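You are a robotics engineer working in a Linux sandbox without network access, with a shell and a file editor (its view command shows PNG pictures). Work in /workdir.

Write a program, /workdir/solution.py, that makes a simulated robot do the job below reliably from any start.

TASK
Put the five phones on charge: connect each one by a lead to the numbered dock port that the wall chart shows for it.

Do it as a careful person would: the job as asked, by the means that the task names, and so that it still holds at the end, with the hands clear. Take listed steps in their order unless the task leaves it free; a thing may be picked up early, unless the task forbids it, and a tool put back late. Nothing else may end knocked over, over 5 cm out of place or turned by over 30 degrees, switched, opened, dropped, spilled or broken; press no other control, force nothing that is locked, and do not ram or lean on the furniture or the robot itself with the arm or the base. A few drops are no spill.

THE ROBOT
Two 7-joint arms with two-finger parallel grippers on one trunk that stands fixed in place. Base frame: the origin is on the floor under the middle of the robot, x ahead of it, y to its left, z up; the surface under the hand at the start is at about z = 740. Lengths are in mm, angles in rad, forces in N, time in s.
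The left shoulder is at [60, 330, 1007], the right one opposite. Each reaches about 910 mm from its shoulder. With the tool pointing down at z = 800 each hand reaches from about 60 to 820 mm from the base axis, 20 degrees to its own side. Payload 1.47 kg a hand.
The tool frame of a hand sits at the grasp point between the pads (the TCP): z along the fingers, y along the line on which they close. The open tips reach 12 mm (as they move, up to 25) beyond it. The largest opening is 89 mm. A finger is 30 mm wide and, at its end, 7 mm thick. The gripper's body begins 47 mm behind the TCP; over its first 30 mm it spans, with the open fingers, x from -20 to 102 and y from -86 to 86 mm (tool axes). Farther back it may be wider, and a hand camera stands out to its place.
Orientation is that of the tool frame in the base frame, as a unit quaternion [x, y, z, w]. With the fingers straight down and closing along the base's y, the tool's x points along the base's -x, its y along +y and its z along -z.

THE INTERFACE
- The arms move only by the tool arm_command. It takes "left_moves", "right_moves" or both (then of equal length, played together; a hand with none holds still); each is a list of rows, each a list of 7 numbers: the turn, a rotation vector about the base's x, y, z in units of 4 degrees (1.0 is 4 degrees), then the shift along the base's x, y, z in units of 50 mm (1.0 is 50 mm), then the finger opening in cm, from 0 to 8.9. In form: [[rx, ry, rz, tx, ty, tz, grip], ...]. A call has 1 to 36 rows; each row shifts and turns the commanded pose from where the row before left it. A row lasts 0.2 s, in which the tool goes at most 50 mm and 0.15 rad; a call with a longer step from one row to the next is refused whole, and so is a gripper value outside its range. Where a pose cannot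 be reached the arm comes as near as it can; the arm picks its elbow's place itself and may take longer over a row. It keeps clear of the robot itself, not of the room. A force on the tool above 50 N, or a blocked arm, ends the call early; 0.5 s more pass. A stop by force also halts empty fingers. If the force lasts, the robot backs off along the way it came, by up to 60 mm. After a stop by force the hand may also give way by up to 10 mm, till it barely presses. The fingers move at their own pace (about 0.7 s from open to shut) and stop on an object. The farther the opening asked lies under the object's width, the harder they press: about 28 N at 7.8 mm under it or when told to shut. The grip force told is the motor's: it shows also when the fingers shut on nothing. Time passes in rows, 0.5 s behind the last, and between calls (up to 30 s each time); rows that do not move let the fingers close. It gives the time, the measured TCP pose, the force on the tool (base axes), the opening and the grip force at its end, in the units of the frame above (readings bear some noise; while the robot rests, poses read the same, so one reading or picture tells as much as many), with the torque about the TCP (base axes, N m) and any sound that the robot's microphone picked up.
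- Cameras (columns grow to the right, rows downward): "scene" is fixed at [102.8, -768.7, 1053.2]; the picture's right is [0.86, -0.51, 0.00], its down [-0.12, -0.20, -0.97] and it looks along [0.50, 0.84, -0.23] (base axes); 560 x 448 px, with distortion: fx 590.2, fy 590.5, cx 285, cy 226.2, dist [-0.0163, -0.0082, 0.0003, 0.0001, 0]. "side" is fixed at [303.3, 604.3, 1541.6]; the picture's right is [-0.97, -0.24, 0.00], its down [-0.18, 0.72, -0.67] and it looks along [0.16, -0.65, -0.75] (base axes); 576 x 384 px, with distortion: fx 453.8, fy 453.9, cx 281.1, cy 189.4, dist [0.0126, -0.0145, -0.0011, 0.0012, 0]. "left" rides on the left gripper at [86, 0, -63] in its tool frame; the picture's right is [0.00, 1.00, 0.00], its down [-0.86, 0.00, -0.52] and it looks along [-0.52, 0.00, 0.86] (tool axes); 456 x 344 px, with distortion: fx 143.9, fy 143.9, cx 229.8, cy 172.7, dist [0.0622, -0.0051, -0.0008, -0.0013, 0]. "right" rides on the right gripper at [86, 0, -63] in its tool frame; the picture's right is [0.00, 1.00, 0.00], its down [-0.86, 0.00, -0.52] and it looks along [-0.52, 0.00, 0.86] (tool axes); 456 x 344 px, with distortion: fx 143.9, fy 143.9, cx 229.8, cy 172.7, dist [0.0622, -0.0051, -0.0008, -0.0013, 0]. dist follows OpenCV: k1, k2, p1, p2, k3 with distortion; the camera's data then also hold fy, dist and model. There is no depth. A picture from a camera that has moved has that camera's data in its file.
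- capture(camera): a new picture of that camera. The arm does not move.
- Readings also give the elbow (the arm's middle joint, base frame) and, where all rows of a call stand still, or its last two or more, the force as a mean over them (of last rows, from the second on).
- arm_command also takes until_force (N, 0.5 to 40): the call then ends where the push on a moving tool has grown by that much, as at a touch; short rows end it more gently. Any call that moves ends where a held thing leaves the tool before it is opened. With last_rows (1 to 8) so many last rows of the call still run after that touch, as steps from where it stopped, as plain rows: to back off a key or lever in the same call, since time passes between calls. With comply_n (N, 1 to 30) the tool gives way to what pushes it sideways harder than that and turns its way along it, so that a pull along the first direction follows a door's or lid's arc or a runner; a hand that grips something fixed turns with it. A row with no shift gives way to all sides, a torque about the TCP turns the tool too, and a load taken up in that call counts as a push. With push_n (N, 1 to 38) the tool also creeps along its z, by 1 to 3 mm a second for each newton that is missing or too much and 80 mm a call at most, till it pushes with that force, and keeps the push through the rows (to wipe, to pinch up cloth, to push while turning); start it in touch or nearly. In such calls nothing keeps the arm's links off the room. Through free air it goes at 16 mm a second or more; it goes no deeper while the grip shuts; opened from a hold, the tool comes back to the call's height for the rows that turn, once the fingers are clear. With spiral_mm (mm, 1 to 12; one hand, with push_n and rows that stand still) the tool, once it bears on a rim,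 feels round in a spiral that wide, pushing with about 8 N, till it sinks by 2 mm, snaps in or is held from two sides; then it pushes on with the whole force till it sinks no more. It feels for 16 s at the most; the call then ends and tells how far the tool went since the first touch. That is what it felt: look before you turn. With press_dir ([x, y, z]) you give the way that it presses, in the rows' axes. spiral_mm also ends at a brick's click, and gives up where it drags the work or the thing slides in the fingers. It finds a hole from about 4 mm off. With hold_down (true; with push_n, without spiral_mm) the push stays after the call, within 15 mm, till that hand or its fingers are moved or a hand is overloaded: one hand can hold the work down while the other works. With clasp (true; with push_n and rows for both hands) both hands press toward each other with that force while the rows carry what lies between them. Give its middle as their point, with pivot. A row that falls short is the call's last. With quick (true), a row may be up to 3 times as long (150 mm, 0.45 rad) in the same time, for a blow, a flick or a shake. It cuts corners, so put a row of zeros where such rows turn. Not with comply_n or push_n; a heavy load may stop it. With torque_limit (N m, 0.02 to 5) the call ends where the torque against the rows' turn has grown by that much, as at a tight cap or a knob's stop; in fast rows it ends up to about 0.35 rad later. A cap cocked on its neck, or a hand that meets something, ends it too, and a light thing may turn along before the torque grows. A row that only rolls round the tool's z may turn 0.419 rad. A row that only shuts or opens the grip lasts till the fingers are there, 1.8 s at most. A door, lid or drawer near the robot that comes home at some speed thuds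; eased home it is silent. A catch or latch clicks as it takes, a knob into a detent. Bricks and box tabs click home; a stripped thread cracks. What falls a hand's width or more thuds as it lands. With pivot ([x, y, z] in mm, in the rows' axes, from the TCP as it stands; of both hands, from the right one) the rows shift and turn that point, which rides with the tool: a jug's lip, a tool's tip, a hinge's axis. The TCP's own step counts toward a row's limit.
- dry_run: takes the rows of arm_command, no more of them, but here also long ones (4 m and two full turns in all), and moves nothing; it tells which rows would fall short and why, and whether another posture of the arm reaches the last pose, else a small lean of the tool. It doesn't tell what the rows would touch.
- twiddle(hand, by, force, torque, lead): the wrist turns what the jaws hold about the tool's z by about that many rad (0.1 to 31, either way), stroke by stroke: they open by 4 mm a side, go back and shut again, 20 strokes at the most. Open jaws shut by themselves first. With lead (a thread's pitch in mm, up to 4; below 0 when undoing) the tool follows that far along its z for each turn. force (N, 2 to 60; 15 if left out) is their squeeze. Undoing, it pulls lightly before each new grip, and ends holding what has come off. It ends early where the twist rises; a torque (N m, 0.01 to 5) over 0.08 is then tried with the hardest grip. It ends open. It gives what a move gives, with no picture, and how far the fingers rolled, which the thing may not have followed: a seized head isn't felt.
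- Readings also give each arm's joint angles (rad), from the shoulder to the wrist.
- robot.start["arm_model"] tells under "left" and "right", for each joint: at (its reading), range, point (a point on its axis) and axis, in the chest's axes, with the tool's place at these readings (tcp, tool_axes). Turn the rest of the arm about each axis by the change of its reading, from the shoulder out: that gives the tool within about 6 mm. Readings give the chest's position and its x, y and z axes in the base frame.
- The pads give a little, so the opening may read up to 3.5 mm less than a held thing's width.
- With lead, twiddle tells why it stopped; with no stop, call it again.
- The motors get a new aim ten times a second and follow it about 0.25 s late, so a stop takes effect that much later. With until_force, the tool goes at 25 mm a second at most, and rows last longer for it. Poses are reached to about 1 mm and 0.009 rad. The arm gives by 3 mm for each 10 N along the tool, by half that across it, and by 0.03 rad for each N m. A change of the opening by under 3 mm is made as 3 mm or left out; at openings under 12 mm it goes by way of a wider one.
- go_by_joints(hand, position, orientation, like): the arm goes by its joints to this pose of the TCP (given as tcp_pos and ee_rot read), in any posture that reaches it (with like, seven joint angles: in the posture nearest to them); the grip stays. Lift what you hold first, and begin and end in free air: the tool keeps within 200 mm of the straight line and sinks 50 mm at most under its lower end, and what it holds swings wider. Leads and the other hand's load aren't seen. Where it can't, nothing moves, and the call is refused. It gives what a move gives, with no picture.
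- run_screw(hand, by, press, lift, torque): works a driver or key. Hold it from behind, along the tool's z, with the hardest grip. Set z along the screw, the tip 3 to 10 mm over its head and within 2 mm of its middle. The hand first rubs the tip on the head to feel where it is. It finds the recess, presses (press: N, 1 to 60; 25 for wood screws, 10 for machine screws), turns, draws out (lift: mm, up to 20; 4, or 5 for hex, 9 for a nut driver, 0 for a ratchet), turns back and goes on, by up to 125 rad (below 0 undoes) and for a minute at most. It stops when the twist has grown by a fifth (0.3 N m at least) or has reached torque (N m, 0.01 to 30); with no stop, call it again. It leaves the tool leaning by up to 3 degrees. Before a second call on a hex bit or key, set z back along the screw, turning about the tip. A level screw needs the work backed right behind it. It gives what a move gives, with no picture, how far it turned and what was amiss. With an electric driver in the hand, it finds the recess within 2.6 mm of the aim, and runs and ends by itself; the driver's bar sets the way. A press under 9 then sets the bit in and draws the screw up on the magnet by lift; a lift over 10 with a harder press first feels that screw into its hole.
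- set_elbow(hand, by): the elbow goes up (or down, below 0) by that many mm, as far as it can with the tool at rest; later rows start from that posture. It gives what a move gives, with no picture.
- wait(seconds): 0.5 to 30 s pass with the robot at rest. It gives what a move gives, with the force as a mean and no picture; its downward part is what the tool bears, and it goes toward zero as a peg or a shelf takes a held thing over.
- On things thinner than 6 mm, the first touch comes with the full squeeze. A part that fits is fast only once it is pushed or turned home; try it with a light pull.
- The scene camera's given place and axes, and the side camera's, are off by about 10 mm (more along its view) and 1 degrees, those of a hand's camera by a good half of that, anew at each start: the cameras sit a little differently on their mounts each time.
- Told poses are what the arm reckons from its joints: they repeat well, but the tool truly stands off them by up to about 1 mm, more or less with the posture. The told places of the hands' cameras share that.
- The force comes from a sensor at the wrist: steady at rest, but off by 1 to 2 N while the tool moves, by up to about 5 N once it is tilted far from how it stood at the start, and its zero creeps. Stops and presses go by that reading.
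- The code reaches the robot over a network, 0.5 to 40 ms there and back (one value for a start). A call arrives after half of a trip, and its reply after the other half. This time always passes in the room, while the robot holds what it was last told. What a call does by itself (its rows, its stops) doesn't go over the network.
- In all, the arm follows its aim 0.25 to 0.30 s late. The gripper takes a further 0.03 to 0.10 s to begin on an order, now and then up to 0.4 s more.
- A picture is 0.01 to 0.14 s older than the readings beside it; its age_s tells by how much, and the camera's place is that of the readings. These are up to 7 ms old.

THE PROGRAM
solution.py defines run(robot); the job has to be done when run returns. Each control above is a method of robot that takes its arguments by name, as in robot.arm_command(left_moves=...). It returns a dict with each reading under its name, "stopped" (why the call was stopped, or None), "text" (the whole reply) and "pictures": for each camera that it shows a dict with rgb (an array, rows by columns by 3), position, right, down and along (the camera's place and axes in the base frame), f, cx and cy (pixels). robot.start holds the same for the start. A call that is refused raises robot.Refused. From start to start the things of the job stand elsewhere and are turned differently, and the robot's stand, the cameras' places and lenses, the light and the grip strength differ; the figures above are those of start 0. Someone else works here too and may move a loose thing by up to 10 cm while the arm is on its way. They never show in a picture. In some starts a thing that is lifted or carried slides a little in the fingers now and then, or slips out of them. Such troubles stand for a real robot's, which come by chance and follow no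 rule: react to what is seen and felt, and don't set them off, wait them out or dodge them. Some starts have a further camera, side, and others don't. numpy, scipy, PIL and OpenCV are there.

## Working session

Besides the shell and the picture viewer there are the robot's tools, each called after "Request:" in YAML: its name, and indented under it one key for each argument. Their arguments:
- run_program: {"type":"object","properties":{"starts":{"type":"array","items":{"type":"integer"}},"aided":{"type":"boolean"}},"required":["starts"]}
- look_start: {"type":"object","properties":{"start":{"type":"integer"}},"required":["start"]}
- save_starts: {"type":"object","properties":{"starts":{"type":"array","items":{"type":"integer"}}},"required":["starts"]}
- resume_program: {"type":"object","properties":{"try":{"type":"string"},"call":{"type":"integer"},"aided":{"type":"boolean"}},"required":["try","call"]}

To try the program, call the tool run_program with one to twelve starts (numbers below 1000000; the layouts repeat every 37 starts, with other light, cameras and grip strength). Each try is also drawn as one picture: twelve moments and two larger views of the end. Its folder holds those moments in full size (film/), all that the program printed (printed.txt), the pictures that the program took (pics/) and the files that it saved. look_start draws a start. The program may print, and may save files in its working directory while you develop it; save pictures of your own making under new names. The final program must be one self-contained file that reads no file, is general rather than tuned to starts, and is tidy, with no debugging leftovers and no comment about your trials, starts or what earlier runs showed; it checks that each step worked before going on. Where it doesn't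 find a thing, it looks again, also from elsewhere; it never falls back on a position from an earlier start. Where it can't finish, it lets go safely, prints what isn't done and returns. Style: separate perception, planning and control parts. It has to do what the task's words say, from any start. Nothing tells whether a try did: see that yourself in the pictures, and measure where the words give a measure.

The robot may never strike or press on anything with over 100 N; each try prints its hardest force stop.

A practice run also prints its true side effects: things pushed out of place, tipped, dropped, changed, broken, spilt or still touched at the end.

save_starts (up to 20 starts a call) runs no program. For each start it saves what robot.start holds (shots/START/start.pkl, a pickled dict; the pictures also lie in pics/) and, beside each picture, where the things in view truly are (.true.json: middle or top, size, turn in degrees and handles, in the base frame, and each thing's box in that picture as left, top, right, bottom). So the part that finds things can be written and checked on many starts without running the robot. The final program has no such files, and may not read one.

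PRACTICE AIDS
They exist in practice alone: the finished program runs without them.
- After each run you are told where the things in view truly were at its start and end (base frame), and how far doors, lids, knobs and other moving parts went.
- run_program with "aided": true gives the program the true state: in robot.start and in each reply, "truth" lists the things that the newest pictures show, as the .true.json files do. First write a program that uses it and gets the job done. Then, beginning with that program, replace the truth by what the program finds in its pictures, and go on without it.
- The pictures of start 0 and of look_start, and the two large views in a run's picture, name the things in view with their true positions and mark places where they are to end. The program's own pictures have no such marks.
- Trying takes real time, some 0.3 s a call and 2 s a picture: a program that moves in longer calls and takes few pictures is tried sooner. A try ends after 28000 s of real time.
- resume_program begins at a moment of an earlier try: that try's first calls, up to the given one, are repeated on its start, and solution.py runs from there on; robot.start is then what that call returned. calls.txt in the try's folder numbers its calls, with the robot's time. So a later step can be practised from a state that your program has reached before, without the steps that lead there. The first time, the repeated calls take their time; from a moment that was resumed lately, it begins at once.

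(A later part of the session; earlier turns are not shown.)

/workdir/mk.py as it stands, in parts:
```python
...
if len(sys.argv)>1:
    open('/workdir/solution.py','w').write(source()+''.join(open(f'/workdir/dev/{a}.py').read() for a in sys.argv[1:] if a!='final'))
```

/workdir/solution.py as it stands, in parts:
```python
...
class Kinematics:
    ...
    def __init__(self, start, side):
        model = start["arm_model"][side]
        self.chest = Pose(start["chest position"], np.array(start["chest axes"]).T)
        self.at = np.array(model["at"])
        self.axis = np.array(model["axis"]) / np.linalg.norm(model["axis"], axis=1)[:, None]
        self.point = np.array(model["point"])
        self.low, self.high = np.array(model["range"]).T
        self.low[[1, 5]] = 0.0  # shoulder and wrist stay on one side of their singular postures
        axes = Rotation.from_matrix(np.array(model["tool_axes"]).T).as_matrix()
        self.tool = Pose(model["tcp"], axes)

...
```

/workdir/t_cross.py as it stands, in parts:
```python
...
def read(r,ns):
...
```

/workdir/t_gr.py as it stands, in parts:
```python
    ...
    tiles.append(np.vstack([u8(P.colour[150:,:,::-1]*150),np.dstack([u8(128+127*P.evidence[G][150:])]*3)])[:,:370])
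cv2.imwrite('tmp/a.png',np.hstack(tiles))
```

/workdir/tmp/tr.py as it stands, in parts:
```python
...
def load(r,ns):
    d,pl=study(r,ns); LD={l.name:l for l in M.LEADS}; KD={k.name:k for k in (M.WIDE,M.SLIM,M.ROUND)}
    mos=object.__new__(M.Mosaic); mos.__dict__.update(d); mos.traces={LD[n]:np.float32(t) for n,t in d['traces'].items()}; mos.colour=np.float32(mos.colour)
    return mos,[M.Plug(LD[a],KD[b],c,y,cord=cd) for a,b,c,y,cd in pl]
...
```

Request:
run_program:
  starts: [345,346,347,348,349,350,351,352,353,354,355,356]

```text
start 345: the program ran to its end; ended at 1017 s after 519 calls; force stops 0; side effects: none; picture: runs/049_start345/film.png
truly, at the start (base frame, mm): white charging lead middle [272.0, 315.0, 742.0]; wide white plug middle [389.0, 322.0, 744.0], turned -100.0 degrees; slim white plug middle [380.0, 268.0, 744.0], turned -100.0 degrees; black charging lead middle [281.0, 190.0, 742.0]; wide black plug middle [397.0, 210.0, 744.0], turned -94.0 degrees; slim black plug middle [394.0, 156.0, 744.0], turned -94.0 degrees; purple charging lead middle [300.0, 35.0, 742.0]; wide purple plug middle [404.0, 89.0, 744.0], turned -76.0 degrees; slim purple plug middle [418.0, 37.0, 744.0], turned -76.0 degrees; pink charging lead middle [324.0, -67.0, 742.0]; wide pink plug middle [437.0, -35.0, 744.0], turned -88.0 degrees; slim pink plug middle [440.0, -89.0, 744.0], turned -88.0 degrees; grey charging lead middle [272.0, -161.0, 742.0]; wide grey plug middle [381.0, -118.0, 744.0], turned -82.0 degrees; round grey plug middle [393.0, -171.0, 744.0], turned -82.0 degrees; red cased phone middle [582.0, 195.0, 789.0], turned -90.0 degrees
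truly, at the end (base frame, mm): white charging lead middle [393.0, 224.0, 760.0]; wide white plug middle [484.0, 143.0, 760.0], turned -90.0 degrees; slim white plug middle [488.0, 299.0, 789.0], turned -89.0 degrees; black charging lead middle [413.0, 67.0, 763.0]; wide black plug middle [484.0, -65.0, 760.0], turned -90.0 degrees; slim black plug middle [488.0, 194.0, 789.0], turned -89.0 degrees; purple charging lead middle [378.0, 164.0, 757.0]; wide purple plug middle [484.0, 247.0, 760.0], turned -90.0 degrees; slim purple plug middle [488.0, 91.0, 789.0], turned -90.0 degrees; pink charging lead middle [392.0, -70.0, 758.0]; wide pink plug middle [484.0, -168.0, 760.0], turned -91.0 degrees; slim pink plug middle [488.0, -12.0, 789.0], turned -90.0 degrees; grey charging lead middle [384.0, -61.0, 754.0]; wide grey plug middle [484.0, 39.0, 760.0], turned -89.0 degrees; round grey plug middle [492.0, -117.0, 789.0], turned -90.0 degrees; swab tube middle [262.0, 533.0, 780.0], turned -90.0 degrees

start 346: the program ran to its end; ended at 1184 s after 587 calls; force stops 0; side effects: none; picture: runs/049_start346/film.png
truly, at the start (base frame, mm): white charging lead middle [429.0, 227.0, 742.0]; wide white plug middle [539.0, 267.0, 744.0], turned -83.0 degrees; slim white plug middle [546.0, 214.0, 744.0], turned -83.0 degrees; black charging lead middle [414.0, 106.0, 742.0]; wide black plug middle [529.0, 85.0, 744.0], turned -114.0 degrees; slim black plug middle [508.0, 36.0, 744.0], turned -114.0 degrees; purple charging lead middle [413.0, -73.0, 742.0]; wide purple plug middle [517.0, -18.0, 744.0], turned -76.0 degrees; slim purple plug middle [531.0, -71.0, 744.0], turned -76.0 degrees; pink charging lead middle [387.0,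 -165.0, 743.0]; wide pink plug middle [499.0, -124.0, 744.0], turned -82.0 degrees; slim pink plug middle [502.0, -177.0, 744.0], turned -86.0 degrees; grey charging lead middle [371.0, -235.0, 743.0]; wide grey plug middle [487.0, -230.0, 744.0], turned -96.0 degrees; round grey plug middle [484.0, -284.0, 744.0], turned -101.0 degrees; screen spray middle [362.0, 267.0, 793.0], turned -90.0 degrees
truly, at the end (base frame, mm): white charging lead middle [493.0, 124.0, 760.0]; wide white plug middle [584.0, 43.0, 760.0], turned -90.0 degrees; slim white plug middle [588.0, 199.0, 789.0], turned -89.0 degrees; black charging lead middle [513.0, -33.0, 763.0]; wide black plug middle [584.0, -165.0, 760.0], turned -90.0 degrees; slim black plug middle [588.0, 95.0, 789.0], turned -89.0 degrees; purple charging lead middle [478.0, 64.0, 757.0]; wide purple plug middle [584.0, 147.0, 760.0], turned -90.0 degrees; slim purple plug middle [588.0, -9.0, 789.0], turned -90.0 degrees; pink charging lead middle [492.0, -170.0, 758.0]; wide pink plug middle [584.0, -269.0, 760.0], turned -90.0 degrees; slim pink plug middle [588.0, -113.0, 789.0], turned -90.0 degrees; grey charging lead middle [485.0, -161.0, 754.0]; wide grey plug middle [584.0, -61.0, 760.0], turned -90.0 degrees; round grey plug middle [592.0, -217.0, 789.0], turned -90.0 degrees; swab tube middle [362.0, 433.0, 780.0], turned -90.0 degrees

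start 347: the program ran to its end; ended at 1026 s after 508 calls; force stops 0; side effects: none; picture: runs/049_start347/film.png
truly, at the start (base frame, mm): white charging lead middle [382.0, 127.0, 742.0]; wide white plug middle [498.0, 142.0, 744.0], turned -96.0 degrees; slim white plug middle [493.0, 89.0, 744.0], turned -96.0 degrees; black charging lead middle [444.0, 42.0, 742.0]; wide black plug middle [557.0, 86.0, 744.0], turned -91.0 degrees; slim black plug middle [557.0, 32.0, 744.0], turned -91.0 degrees; purple charging lead middle [384.0, -64.0, 742.0]; wide purple plug middle [502.0, -68.0, 744.0], turned -105.0 degrees; slim purple plug middle [488.0, -120.0, 744.0], turned -105.0 degrees; pink charging lead middle [442.0, -172.0, 742.0]; wide pink plug middle [550.0, -116.0, 744.0], turned -92.0 degrees; slim pink plug middle [549.0, -170.0, 744.0], turned -92.0 degrees; grey charging lead middle [391.0, -383.0, 741.0]; wide grey plug middle [475.0, -301.0, 744.0], turned -59.0 degrees; round grey plug middle [507.0, -345.0, 744.0], turned -59.0 degrees; screen spray middle [362.0, 217.0, 793.0], turned -90.0 degrees
truly, at the end (base frame, mm): white charging lead middle [493.0, 75.0, 759.0]; wide white plug middle [584.0, -7.0, 760.0], turned -90.0 degrees; slim white plug middle [588.0, 149.0, 789.0], turned -89.0 degrees; black charging lead middle [522.0, -92.0, 766.0]; wide black plug middle [584.0, -215.0, 760.0], turned -91.0 degrees; slim black plug middle [588.0, 45.0, 789.0], turned -90.0 degrees; purple charging lead middle [478.0, 14.0, 756.0]; wide purple plug middle [584.0, 97.0, 759.0], turned -90.0 degrees; slim purple plug middle [588.0, -59.0, 789.0], turned -90.0 degrees; pink charging lead middle [498.0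, -223.0, 757.0]; wide pink plug middle [584.0, -318.0, 760.0], turned -91.0 degrees; slim pink plug middle [588.0, -162.0, 789.0], turned -90.0 degrees; grey charging lead middle [485.0, -212.0, 754.0]; wide grey plug middle [584.0, -111.0, 760.0], turned -89.0 degrees; round grey plug middle [592.0, -267.0, 789.0], turned -90.0 degrees; screen spray middle [362.0, 217.0, 793.0], turned -90.0 degrees

start 348: the program ran to its end; ended at 877 s after 444 calls; force stops 0; side effects: none; picture: runs/049_start348/film.png
truly, at the start (base frame, mm): white charging lead middle [343.0, 268.0, 742.0]; wide white plug middle [455.0, 305.0, 744.0], turned -85.0 degrees; slim white plug middle [460.0, 251.0, 744.0], turned -85.0 degrees; black charging lead middle [264.0, 177.0, 742.0]; wide black plug middle [382.0, 178.0, 744.0], turned -103.0 degrees; slim black plug middle [370.0, 126.0, 744.0], turned -103.0 degrees; purple charging lead middle [322.0, 38.0, 742.0]; wide purple plug middle [430.0, 86.0, 744.0], turned -79.0 degrees; slim purple plug middle [440.0, 33.0, 744.0], turned -79.0 degrees; pink charging lead middle [329.0, -97.0, 742.0]; wide pink plug middle [428.0, -32.0, 744.0], turned -70.0 degrees; slim pink plug middle [446.0, -83.0, 744.0], turned -70.0 degrees; grey charging lead middle [296.0, -198.0, 742.0]; wide grey plug middle [401.0, -146.0, 744.0], turned -77.0 degrees; round grey plug middle [417.0, -197.0, 744.0], turned -77.0 degrees; yellow cased phone middle [560.0, -117.0, 789.0], turned -90.0 degrees
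truly, at the end (base frame, mm): white charging lead middle [393.0, 224.0, 760.0]; wide white plug middle [484.0, 143.0, 760.0], turned -90.0 degrees; slim white plug middle [488.0, 299.0, 789.0], turned -89.0 degrees; black charging lead middle [413.0, 67.0, 762.0]; wide black plug middle [484.0, -65.0, 759.0], turned -91.0 degrees; slim black plug middle [488.0, 195.0, 789.0], turned -90.0 degrees; purple charging lead middle [378.0, 164.0, 757.0]; wide purple plug middle [484.0, 247.0, 760.0], turned -90.0 degrees; slim purple plug middle [488.0, 91.0, 789.0], turned -90.0 degrees; pink charging lead middle [393.0, -70.0, 758.0]; wide pink plug middle [484.0, -169.0, 760.0], turned -90.0 degrees; slim pink plug middle [488.0, -13.0, 789.0], turned -90.0 degrees; grey charging lead middle [384.0, -61.0, 754.0]; wide grey plug middle [484.0, 39.0, 760.0], turned -90.0 degrees; round grey plug middle [492.0, -116.0, 789.0], turned -90.0 degrees; screen spray middle [262.0, 367.0, 793.0], turned -90.0 degrees

start 349: the program ran to its end; ended at 1233 s after 631 calls; force stops 0; side effects: none; picture: runs/049_start349/film.png
truly, at the start (base frame, mm): white charging lead middle [311.0, 262.0, 743.0]; wide white plug middle [406.0, 290.0, 744.0], turned -101.0 degrees; slim white plug middle [441.0, 245.0, 744.0], turned -90.0 degrees; black charging lead middle [308.0, 188.0, 743.0]; wide black plug middle [421.0, 156.0, 744.0], turned -117.0 degrees; slim black plug middle [397.0, 110.0, 744.0], turned -119.0 degrees; purple charging lead middle [290.0, -21.0, 742.0]; wide purple plug middle [401.0, 17.0, 744.0], turned -84.0 degrees; slim purple plug middle [407.0, -36.0, 744.0], turned -84.0 degrees; pink charging lead middle [325.0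, -104.0, 742.0]; wide pink plug middle [442.0, -89.0, 744.0], turned -95.0 degrees; slim pink plug middle [436.0, -143.0, 744.0], turned -96.0 degrees; grey charging lead middle [258.0, -167.0, 742.0]; wide grey plug middle [367.0, -185.0, 744.0], turned -112.0 degrees; round grey plug middle [363.0, -236.0, 744.0], turned -118.0 degrees; yellow cased phone middle [560.0, -167.0, 789.0], turned -90.0 degrees
truly, at the end (base frame, mm): white charging lead middle [393.0, 174.0, 760.0]; wide white plug middle [484.0, 93.0, 760.0], turned -90.0 degrees; slim white plug middle [488.0, 249.0, 789.0], turned -89.0 degrees; black charging lead middle [414.0, 17.0, 763.0]; wide black plug middle [484.0, -115.0, 760.0], turned -90.0 degrees; slim black plug middle [488.0, 145.0, 789.0], turned -89.0 degrees; purple charging lead middle [378.0, 115.0, 757.0]; wide purple plug middle [484.0, 197.0, 760.0], turned -90.0 degrees; slim purple plug middle [488.0, 41.0, 789.0], turned -90.0 degrees; pink charging lead middle [393.0, -120.0, 758.0]; wide pink plug middle [484.0, -219.0, 760.0], turned -90.0 degrees; slim pink plug middle [488.0, -63.0, 789.0], turned -91.0 degrees; grey charging lead middle [384.0, -111.0, 754.0]; wide grey plug middle [484.0, -11.0, 760.0], turned -90.0 degrees; round grey plug middle [492.0, -167.0, 789.0], turned -90.0 degrees; swab tube middle [262.0, 483.0, 780.0], turned -90.0 degrees

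start 350: the program ran to its end; ended at 868 s after 453 calls; force stops 0; side effects: none; picture: runs/049_start350/film.png
truly, at the start (base frame, mm): white charging lead middle [296.0, 265.0, 742.0]; wide white plug middle [415.0, 277.0, 744.0], turned -102.0 degrees; slim white plug middle [404.0, 224.0, 744.0], turned -102.0 degrees; black charging lead middle [301.0, 141.0, 742.0]; wide black plug middle [412.0, 181.0, 744.0], turned -84.0 degrees; slim black plug middle [418.0, 127.0, 744.0], turned -84.0 degrees; purple charging lead middle [296.0, 63.0, 742.0]; wide purple plug middle [413.0, 75.0, 744.0], turned -98.0 degrees; slim purple plug middle [406.0, 21.0, 744.0], turned -98.0 degrees; pink charging lead middle [266.0, -42.0, 742.0]; wide pink plug middle [383.0, -37.0, 744.0], turned -101.0 degrees; slim pink plug middle [373.0, -90.0, 744.0], turned -101.0 degrees; grey charging lead middle [285.0, -176.0, 742.0]; wide grey plug middle [402.0, -193.0, 744.0], turned -112.0 degrees; round grey plug middle [386.0, -245.0, 744.0], turned -112.0 degrees; screen spray middle [262.0, 317.0, 793.0], turned -90.0 degrees
truly, at the end (base frame, mm): white charging lead middle [393.0, 175.0, 760.0]; wide white plug middle [484.0, 93.0, 760.0], turned -90.0 degrees; slim white plug middle [488.0, 249.0, 789.0], turned -89.0 degrees; black charging lead middle [413.0, 16.0, 763.0]; wide black plug middle [484.0, -115.0, 759.0], turned -91.0 degrees; slim black plug middle [488.0, 144.0, 789.0], turned -89.0 degrees; purple charging lead middle [378.0, 114.0, 757.0]; wide purple plug middle [484.0, 197.0, 760.0], turned -90.0 degrees; slim purple plug middle [488.0, 41.0, 789.0], turned -90.0 degrees; pink charging lead middle [392.0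, -120.0, 758.0]; wide pink plug middle [484.0, -219.0, 760.0], turned -91.0 degrees; slim pink plug middle [488.0, -63.0, 789.0], turned -90.0 degrees; grey charging lead middle [384.0, -112.0, 754.0]; wide grey plug middle [484.0, -11.0, 760.0], turned -90.0 degrees; round grey plug middle [492.0, -167.0, 789.0], turned -90.0 degrees; swab tube middle [262.0, 483.0, 780.0], turned -90.0 degrees

start 351: the program ran to its end; ended at 901 s after 460 calls; force stops 0; side effects: none; picture: runs/049_start351/film.png
truly, at the start (base frame, mm): white charging lead middle [306.0, 263.0, 742.0]; wide white plug middle [427.0, 262.0, 744.0], turned -112.0 degrees; slim white plug middle [407.0, 211.0, 744.0], turned -112.0 degrees; black charging lead middle [308.0, 98.0, 742.0]; wide black plug middle [422.0, 126.0, 744.0], turned -89.0 degrees; slim black plug middle [423.0, 72.0, 744.0], turned -89.0 degrees; purple charging lead middle [321.0, -4.0, 742.0]; wide purple plug middle [435.0, 26.0, 744.0], turned -88.0 degrees; slim purple plug middle [436.0, -28.0, 744.0], turned -88.0 degrees; pink charging lead middle [294.0, -145.0, 742.0]; wide pink plug middle [399.0, -90.0, 744.0], turned -76.0 degrees; slim pink plug middle [412.0, -142.0, 744.0], turned -76.0 degrees; grey charging lead middle [301.0, -232.0, 742.0]; wide grey plug middle [412.0, -192.0, 744.0], turned -83.0 degrees; round grey plug middle [422.0, -245.0, 744.0], turned -83.0 degrees; yellow cased phone middle [560.0, -167.0, 789.0], turned -90.0 degrees
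truly, at the end (base frame, mm): white charging lead middle [394.0, 175.0, 760.0]; wide white plug middle [484.0, 93.0, 760.0], turned -90.0 degrees; slim white plug middle [488.0, 249.0, 789.0], turned -90.0 degrees; black charging lead middle [415.0, 17.0, 764.0]; wide black plug middle [484.0, -115.0, 760.0], turned -91.0 degrees; slim black plug middle [488.0, 145.0, 789.0], turned -89.0 degrees; purple charging lead middle [378.0, 115.0, 757.0]; wide purple plug middle [484.0, 197.0, 760.0], turned -90.0 degrees; slim purple plug middle [488.0, 41.0, 789.0], turned -90.0 degrees; pink charging lead middle [392.0, -120.0, 758.0]; wide pink plug middle [484.0, -218.0, 760.0], turned -91.0 degrees; slim pink plug middle [488.0, -62.0, 789.0], turned -90.0 degrees; grey charging lead middle [384.0, -111.0, 754.0]; wide grey plug middle [484.0, -11.0, 760.0], turned -90.0 degrees; round grey plug middle [492.0, -166.0, 789.0], turned -90.0 degrees; dust brush middle [262.0, 430.0, 784.0], turned -90.0 degrees

start 352: the program ran to its end; ended at 946 s after 491 calls; force stops 0; side effects: none; picture: runs/049_start352/film.png
truly, at the start (base frame, mm): white charging lead middle [366.0, 284.0, 742.0]; wide white plug middle [463.0, 350.0, 744.0], turned -69.0 degrees; slim white plug middle [483.0, 299.0, 744.0], turned -69.0 degrees; black charging lead middle [351.0, 172.0, 742.0]; wide black plug middle [463.0, 207.0, 744.0], turned -86.0 degrees; slim black plug middle [467.0, 153.0, 744.0], turned -86.0 degrees; purple charging lead middle [355.0, 79.0, 742.0]; wide purple plug middle [473.0, 88.0, 744.0], turned -99.0 degrees; slim purple plug middle [464.0, 35.0, 744.0], turned -99.0 degrees; pink charging lead middle [335.0,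 -41.0, 742.0]; wide pink plug middle [448.0, -5.0, 744.0], turned -86.0 degrees; slim pink plug middle [452.0, -59.0, 744.0], turned -86.0 degrees; grey charging lead middle [369.0, -194.0, 742.0]; wide grey plug middle [465.0, -125.0, 744.0], turned -68.0 degrees; round grey plug middle [489.0, -174.0, 744.0], turned -68.0 degrees; yellow cased phone middle [610.0, -117.0, 789.0], turned -90.0 degrees
truly, at the end (base frame, mm): white charging lead middle [443.0, 224.0, 760.0]; wide white plug middle [534.0, 143.0, 760.0], turned -90.0 degrees; slim white plug middle [538.0, 299.0, 789.0], turned -89.0 degrees; black charging lead middle [464.0, 66.0, 763.0]; wide black plug middle [534.0, -65.0, 760.0], turned -90.0 degrees; slim black plug middle [538.0, 195.0, 789.0], turned -89.0 degrees; purple charging lead middle [428.0, 164.0, 757.0]; wide purple plug middle [534.0, 247.0, 759.0], turned -90.0 degrees; slim purple plug middle [538.0, 90.0, 789.0], turned -90.0 degrees; pink charging lead middle [442.0, -71.0, 758.0]; wide pink plug middle [534.0, -169.0, 760.0], turned -90.0 degrees; slim pink plug middle [538.0, -13.0, 789.0], turned -90.0 degrees; grey charging lead middle [434.0, -61.0, 754.0]; wide grey plug middle [534.0, 39.0, 760.0], turned -90.0 degrees; round grey plug middle [541.0, -117.0, 789.0], turned -90.0 degrees; swab tube middle [312.0, 533.0, 780.0], turned -90.0 degrees

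start 353: the program ran to its end; ended at 956 s after 493 calls; force stops 0; side effects: none; picture: runs/049_start353/film.png
truly, at the start (base frame, mm): white charging lead middle [312.0, 206.0, 742.0]; wide white plug middle [400.0, 283.0, 744.0], turned -62.0 degrees; slim white plug middle [426.0, 236.0, 744.0], turned -62.0 degrees; black charging lead middle [340.0, 65.0, 742.0]; wide black plug middle [414.0, 155.0, 744.0], turned -54.0 degrees; slim black plug middle [447.0, 112.0, 744.0], turned -53.0 degrees; purple charging lead middle [281.0, 26.0, 743.0]; wide purple plug middle [398.0, 37.0, 745.0], turned -98.0 degrees; slim purple plug middle [391.0, -17.0, 744.0], turned -97.0 degrees; pink charging lead middle [294.0, -97.0, 742.0]; wide pink plug middle [405.0, -56.0, 744.0], turned -83.0 degrees; slim pink plug middle [412.0, -110.0, 744.0], turned -83.0 degrees; grey charging lead middle [276.0, -191.0, 742.0]; wide grey plug middle [394.0, -195.0, 744.0], turned -105.0 degrees; round grey plug middle [383.0, -248.0, 744.0], turned -105.0 degrees; red cased phone middle [582.0, 145.0, 789.0], turned -90.0 degrees
truly, at the end (base frame, mm): white charging lead middle [393.0, 174.0, 760.0]; wide white plug middle [484.0, 93.0, 760.0], turned -90.0 degrees; slim white plug middle [488.0, 249.0, 789.0], turned -89.0 degrees; black charging lead middle [415.0, 16.0, 765.0]; wide black plug middle [484.0, -115.0, 760.0], turned -90.0 degrees; slim black plug middle [488.0, 145.0, 789.0], turned -89.0 degrees; purple charging lead middle [378.0, 114.0, 757.0]; wide purple plug middle [484.0, 197.0, 759.0], turned -89.0 degrees; slim purple plug middle [488.0, 41.0, 789.0], turned -90.0 degrees; pink charging lead middle [392.0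, -120.0, 758.0]; wide pink plug middle [484.0, -218.0, 760.0], turned -91.0 degrees; slim pink plug middle [488.0, -63.0, 789.0], turned -90.0 degrees; grey charging lead middle [384.0, -112.0, 754.0]; wide grey plug middle [484.0, -11.0, 760.0], turned -89.0 degrees; round grey plug middle [492.0, -167.0, 789.0], turned -90.0 degrees; white caddy middle [447.0, 467.0, 753.0], turned -90.0 degrees

start 354: the program ran to its end; ended at 1244 s after 610 calls; force stops 0; side effects: none; picture: runs/049_start354/film.png
truly, at the start (base frame, mm): white charging lead middle [347.0, 225.0, 742.0]; wide white plug middle [465.0, 228.0, 744.0], turned -102.0 degrees; slim white plug middle [454.0, 175.0, 744.0], turned -102.0 degrees; black charging lead middle [438.0, 142.0, 743.0]; wide black plug middle [527.0, 213.0, 744.0], turned -61.0 degrees; slim black plug middle [553.0, 166.0, 744.0], turned -61.0 degrees; purple charging lead middle [433.0, 28.0, 743.0]; wide purple plug middle [518.0, 109.0, 744.0], turned -58.0 degrees; slim purple plug middle [545.0, 64.0, 744.0], turned -63.0 degrees; pink charging lead middle [397.0, -32.0, 743.0]; wide pink plug middle [513.0, -21.0, 745.0], turned -94.0 degrees; slim pink plug middle [507.0, -74.0, 744.0], turned -99.0 degrees; grey charging lead middle [398.0, -231.0, 742.0]; wide grey plug middle [485.0, -152.0, 744.0], turned -61.0 degrees; round grey plug middle [515.0, -197.0, 744.0], turned -61.0 degrees; screen spray middle [362.0, 367.0, 793.0], turned -90.0 degrees
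truly, at the end (base frame, mm): white charging lead middle [493.0, 224.0, 760.0]; wide white plug middle [584.0, 143.0, 760.0], turned -90.0 degrees; slim white plug middle [588.0, 298.0, 789.0], turned -89.0 degrees; black charging lead middle [510.0, 69.0, 766.0]; wide black plug middle [584.0, -65.0, 760.0], turned -91.0 degrees; slim black plug middle [588.0, 195.0, 789.0], turned -89.0 degrees; purple charging lead middle [478.0, 164.0, 757.0]; wide purple plug middle [584.0, 247.0, 760.0], turned -90.0 degrees; slim purple plug middle [588.0, 91.0, 789.0], turned -90.0 degrees; pink charging lead middle [493.0, -69.0, 758.0]; wide pink plug middle [584.0, -169.0, 760.0], turned -91.0 degrees; slim pink plug middle [588.0, -13.0, 789.0], turned -90.0 degrees; grey charging lead middle [484.0, -62.0, 754.0]; wide grey plug middle [584.0, 39.0, 760.0], turned -90.0 degrees; round grey plug middle [591.0, -117.0, 789.0], turned -90.0 degrees; swab tube middle [362.0, 533.0, 780.0], turned -90.0 degrees

start 355: the program ran to its end; ended at 992 s after 509 calls; force stops 0; side effects: none; picture: runs/049_start355/film.png
truly, at the start (base frame, mm): white charging lead middle [259.0, 320.0, 742.0]; wide white plug middle [379.0, 318.0, 744.0], turned -109.0 degrees; slim white plug middle [361.0, 267.0, 744.0], turned -109.0 degrees; black charging lead middle [342.0, 132.0, 742.0]; wide black plug middle [429.0, 212.0, 744.0], turned -60.0 degrees; slim black plug middle [455.0, 165.0, 744.0], turned -62.0 degrees; purple charging lead middle [318.0, 99.0, 744.0]; wide purple plug middle [434.0, 118.0, 745.0], turned -93.0 degrees; slim purple plug middle [430.0, 65.0, 744.0], turned -95.0 degrees; pink charging lead middle [304.0, -55.0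, 742.0]; wide pink plug middle [413.0, -30.0, 744.0], turned -81.0 degrees; slim pink plug middle [422.0, -84.0, 744.0], turned -81.0 degrees; grey charging lead middle [263.0, -160.0, 742.0]; wide grey plug middle [363.0, -98.0, 744.0], turned -71.0 degrees; round grey plug middle [384.0, -148.0, 744.0], turned -71.0 degrees; blue cased phone middle [582.0, 299.0, 789.0], turned -90.0 degrees
truly, at the end (base frame, mm): white charging lead middle [393.0, 225.0, 760.0]; wide white plug middle [484.0, 143.0, 760.0], turned -90.0 degrees; slim white plug middle [488.0, 298.0, 789.0], turned -90.0 degrees; black charging lead middle [417.0, 67.0, 763.0]; wide black plug middle [484.0, -65.0, 760.0], turned -90.0 degrees; slim black plug middle [488.0, 195.0, 789.0], turned -89.0 degrees; purple charging lead middle [378.0, 165.0, 757.0]; wide purple plug middle [484.0, 247.0, 760.0], turned -90.0 degrees; slim purple plug middle [488.0, 91.0, 789.0], turned -90.0 degrees; pink charging lead middle [397.0, -67.0, 758.0]; wide pink plug middle [484.0, -169.0, 760.0], turned -90.0 degrees; slim pink plug middle [488.0, -13.0, 789.0], turned -90.0 degrees; grey charging lead middle [383.0, -59.0, 753.0]; wide grey plug middle [484.0, 39.0, 760.0], turned -90.0 degrees; round grey plug middle [491.0, -117.0, 789.0], turned -90.0 degrees; swab tube middle [262.0, 533.0, 780.0], turned -90.0 degrees

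start 356: the program ran to its end; ended at 1187 s after 599 calls; force stops 0; side effects: none; picture: runs/049_start356/film.png
truly, at the start (base frame, mm): white charging lead middle [293.0, 182.0, 742.0]; wide white plug middle [411.0, 181.0, 744.0], turned -104.0 degrees; slim white plug middle [398.0, 128.0, 744.0], turned -104.0 degrees; black charging lead middle [389.0, 76.0, 742.0]; wide black plug middle [496.0, 126.0, 744.0], turned -78.0 degrees; slim black plug middle [507.0, 73.0, 744.0], turned -78.0 degrees; purple charging lead middle [373.0, -78.0, 743.0]; wide purple plug middle [476.0, -18.0, 744.0], turned -69.0 degrees; slim purple plug middle [487.0, -68.0, 744.0], turned -70.0 degrees; pink charging lead middle [353.0, -127.0, 743.0]; wide pink plug middle [468.0, -131.0, 745.0], turned -103.0 degrees; slim pink plug middle [459.0, -181.0, 744.0], turned -107.0 degrees; grey charging lead middle [378.0, -292.0, 742.0]; wide grey plug middle [485.0, -242.0, 744.0], turned -78.0 degrees; round grey plug middle [500.0, -294.0, 744.0], turned -78.0 degrees; screen spray middle [312.0, 267.0, 793.0], turned -90.0 degrees
truly, at the end (base frame, mm): white charging lead middle [443.0, 124.0, 760.0]; wide white plug middle [534.0, 43.0, 760.0], turned -90.0 degrees; slim white plug middle [538.0, 199.0, 789.0], turned -90.0 degrees; black charging lead middle [464.0, -33.0, 763.0]; wide black plug middle [534.0, -165.0, 760.0], turned -90.0 degrees; slim black plug middle [538.0, 95.0, 789.0], turned -89.0 degrees; purple charging lead middle [428.0, 64.0, 757.0]; wide purple plug middle [534.0, 147.0, 760.0], turned -90.0 degrees; slim purple plug middle [538.0, -9.0, 789.0], turned -90.0 degrees; pink charging lead middle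 [442.0, -171.0, 758.0]; wide pink plug middle [534.0, -269.0, 760.0], turned -91.0 degrees; slim pink plug middle [538.0, -113.0, 789.0], turned -90.0 degrees; grey charging lead middle [435.0, -163.0, 754.0]; wide grey plug middle [534.0, -61.0, 760.0], turned -90.0 degrees; round grey plug middle [542.0, -217.0, 789.0], turned -90.0 degrees; swab tube middle [312.0, 433.0, 780.0], turned -90.0 degrees
```

```bash
cd /workdir && cmp solution.py tmp/solution_049.py && cmp solution.py main.py && echo same; for d in runs/049_start*; do echo "$d printed: [$(cat $d/printed.txt)]"; done; ls runs/049_start345 runs/049_start345/film; head -5 runs/049_start345/calls.txt; tail -3 runs/049_start345/calls.txt; ls runs/049_start345/pics | tail -4
```

```text
same
runs/049_start345 printed: []
runs/049_start346 printed: []
runs/049_start347 printed: []
runs/049_start348 printed: []
runs/049_start349 printed: []
runs/049_start350 printed: []
runs/049_start351 printed: []
runs/049_start352 printed: []
runs/049_start353 printed: []
runs/049_start354 printed: []
runs/049_start355 printed: []
runs/049_start356 printed: []
runs/049_start345:
calls.txt
film
film.png
pics
printed.txt
solution.py

runs/049_start345/film:
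00_0s.png
01_38s.png
02_81s.png
03_123s.png
04_177s.png
05_253s.png
06_313s.png
07_438s.png
08_612s.png
09_760s.png
10_887s.png
11_1017s.png
1 4.2 s go_by_joints
2 8.1 s go_by_joints
3 9.0 s arm_command
4 9.0 s capture
5 10.3 s arm_command
517 1012.3 s capture
518 1013.7 s arm_command
519 1016.5 s go_by_joints
570_right.json
570_right.png
572_right.json
572_right.png
```

View /workdir/runs/049_start356/film.png

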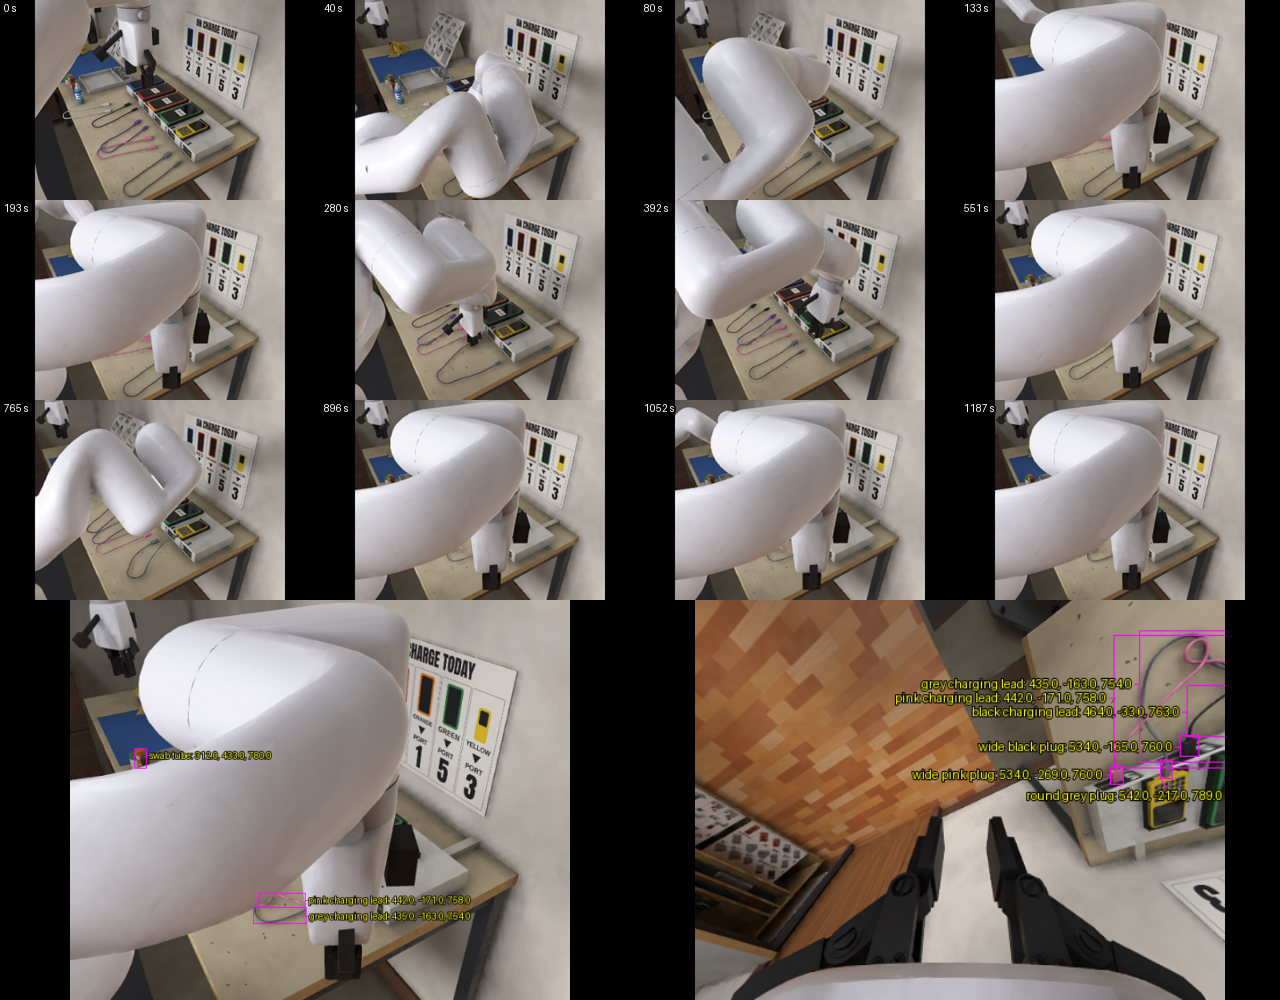

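```bash
cd /workdir && python - <<'EOF'
import glob,cv2,json,numpy as np,os
rows=[];charts=[]
for d in sorted(glob.glob('runs/049_start*')):
    fs=sorted(glob.glob(d+'/pics/*.png'),key=lambda f:int(os.path.basename(f).split('_')[0]))
    fs=[f for f in fs if f.endswith(('left.png','right.png'))]
    J=lambda f:json.load(open(f[:-4]+'.json'))
    last=sorted(fs[-10:],key=lambda f:J(f)['position'][1])
    tiles=[]
    for f in (last[2],last[7]):
        im=cv2.imread(f)[20:240,60:400]; tiles.append(im)
    t=np.hstack(tiles).copy(); cv2.putText(t,d[-3:],(4,18),0,0.6,(0,0,255),2); rows.append(t)
    up=max(fs[:30],key=lambda f:J(f)['along'][2]); c=cv2.imread(up)[10:190,90:370].copy(); cv2.putText(c,d[-3:],(4,18),0,0.6,(0,0,255),2); charts.append(c)
    assert open(d+'/solution.py').read()==open('solution.py').read()
cv2.imwrite('tmp/a.png',np.vstack([np.hstack(rows[i:i+3]) for i in range(0,12,3)]))
cv2.imwrite('tmp/b.png',cv2.resize(np.vstack([np.hstack(charts[i:i+4]) for i in range(0,12,4)]),None,fx=1.5,fy=1.5,interpolation=cv2.INTER_CUBIC))
EOF
for d in runs/049_start*; do echo "$d $(awk '{print $4}' $d/calls.txt | grep -c capture) pictures"; done; grep -il "thud\|left the tool\|pop" runs/049_start*/calls.txt
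```

```text
runs/049_start345 70 pictures
runs/049_start346 80 pictures
runs/049_start347 67 pictures
runs/049_start348 61 pictures
runs/049_start349 87 pictures
runs/049_start350 61 pictures
runs/049_start351 62 pictures
runs/049_start352 65 pictures
runs/049_start353 65 pictures
runs/049_start354 80 pictures
runs/049_start355 71 pictures
runs/049_start356 79 pictures
```

View /workdir/tmp/a.png

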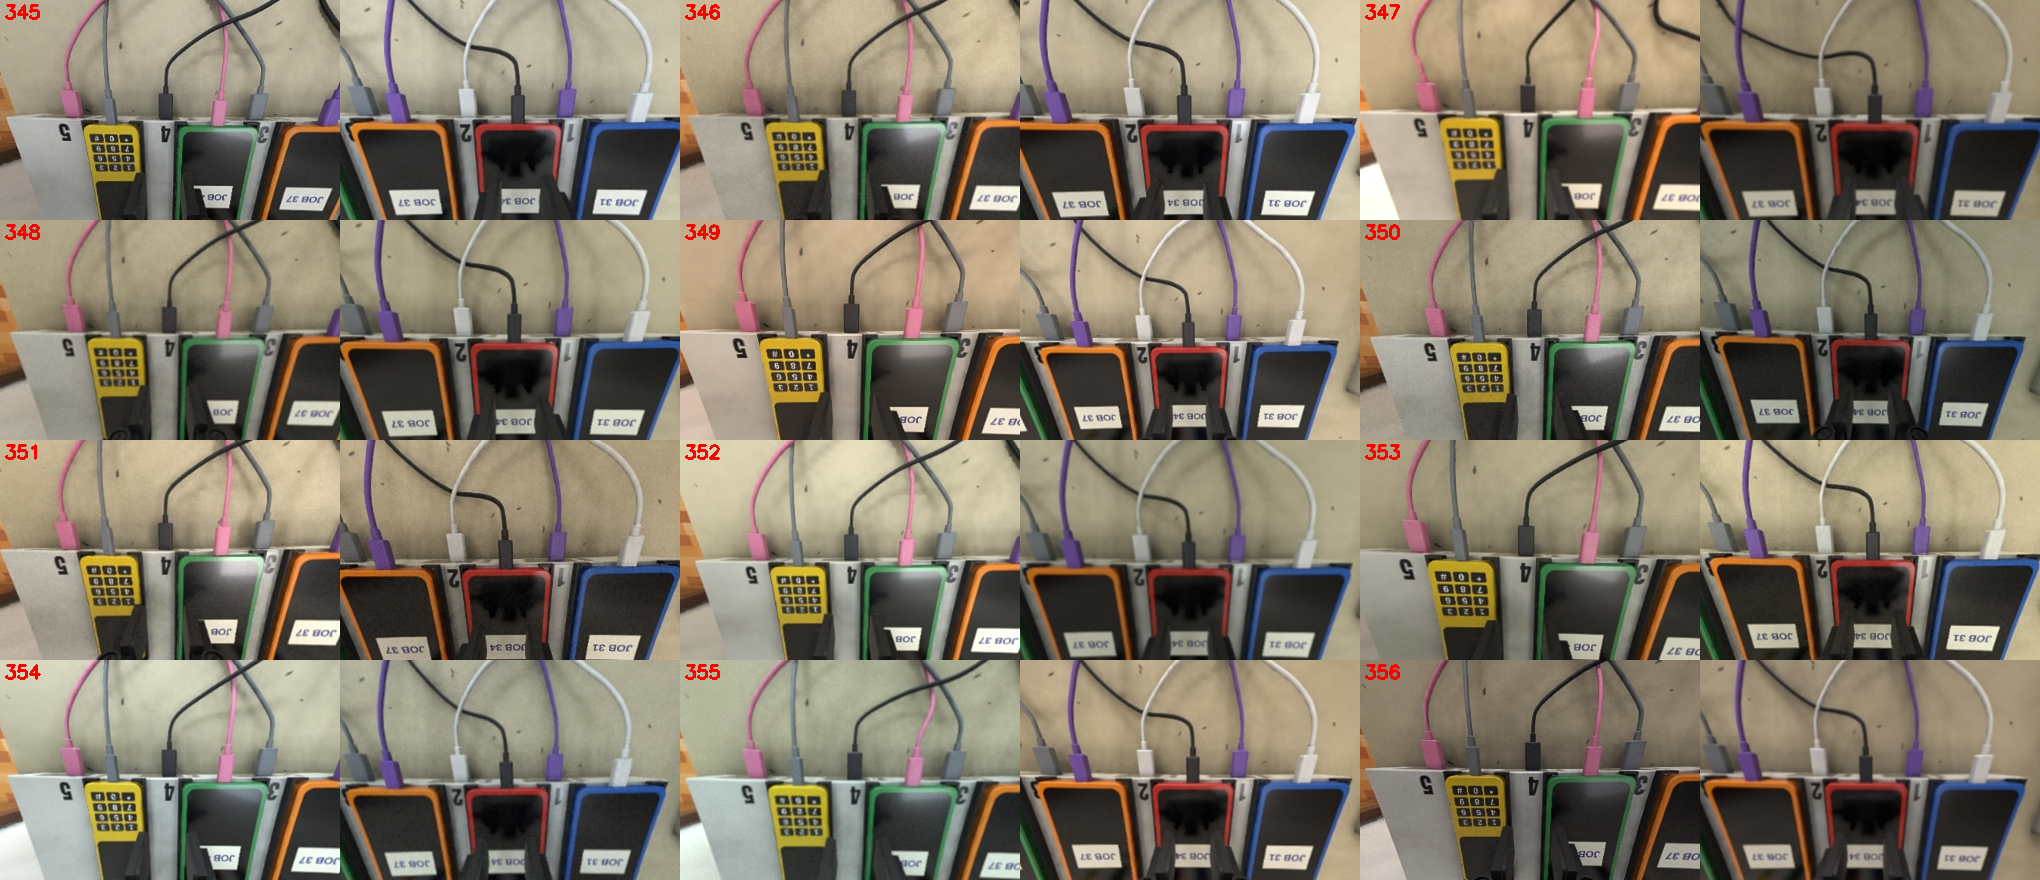

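View /workdir/tmp/b.png

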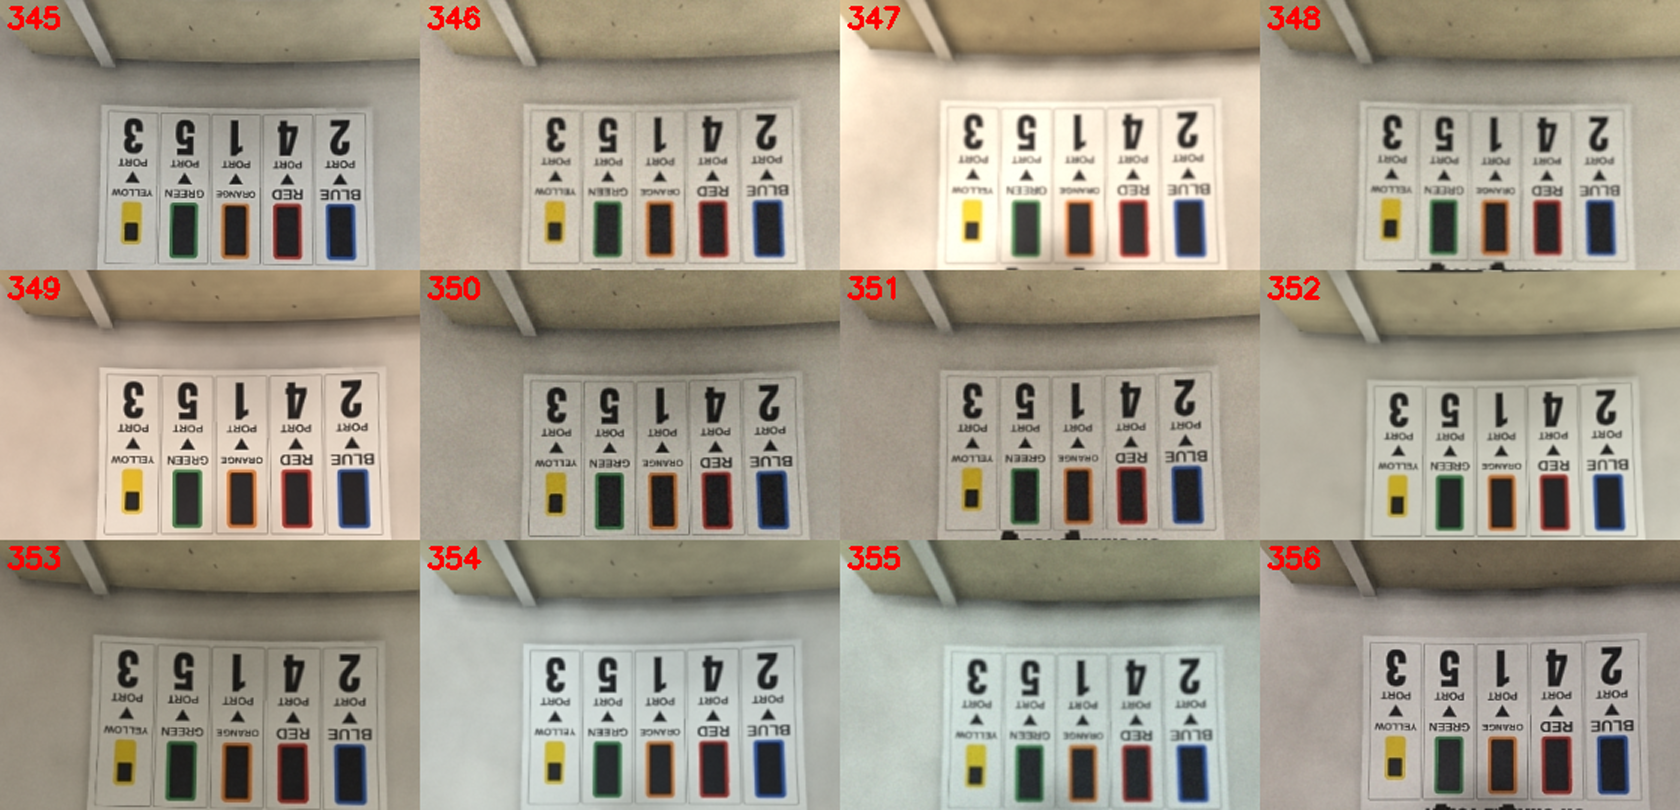

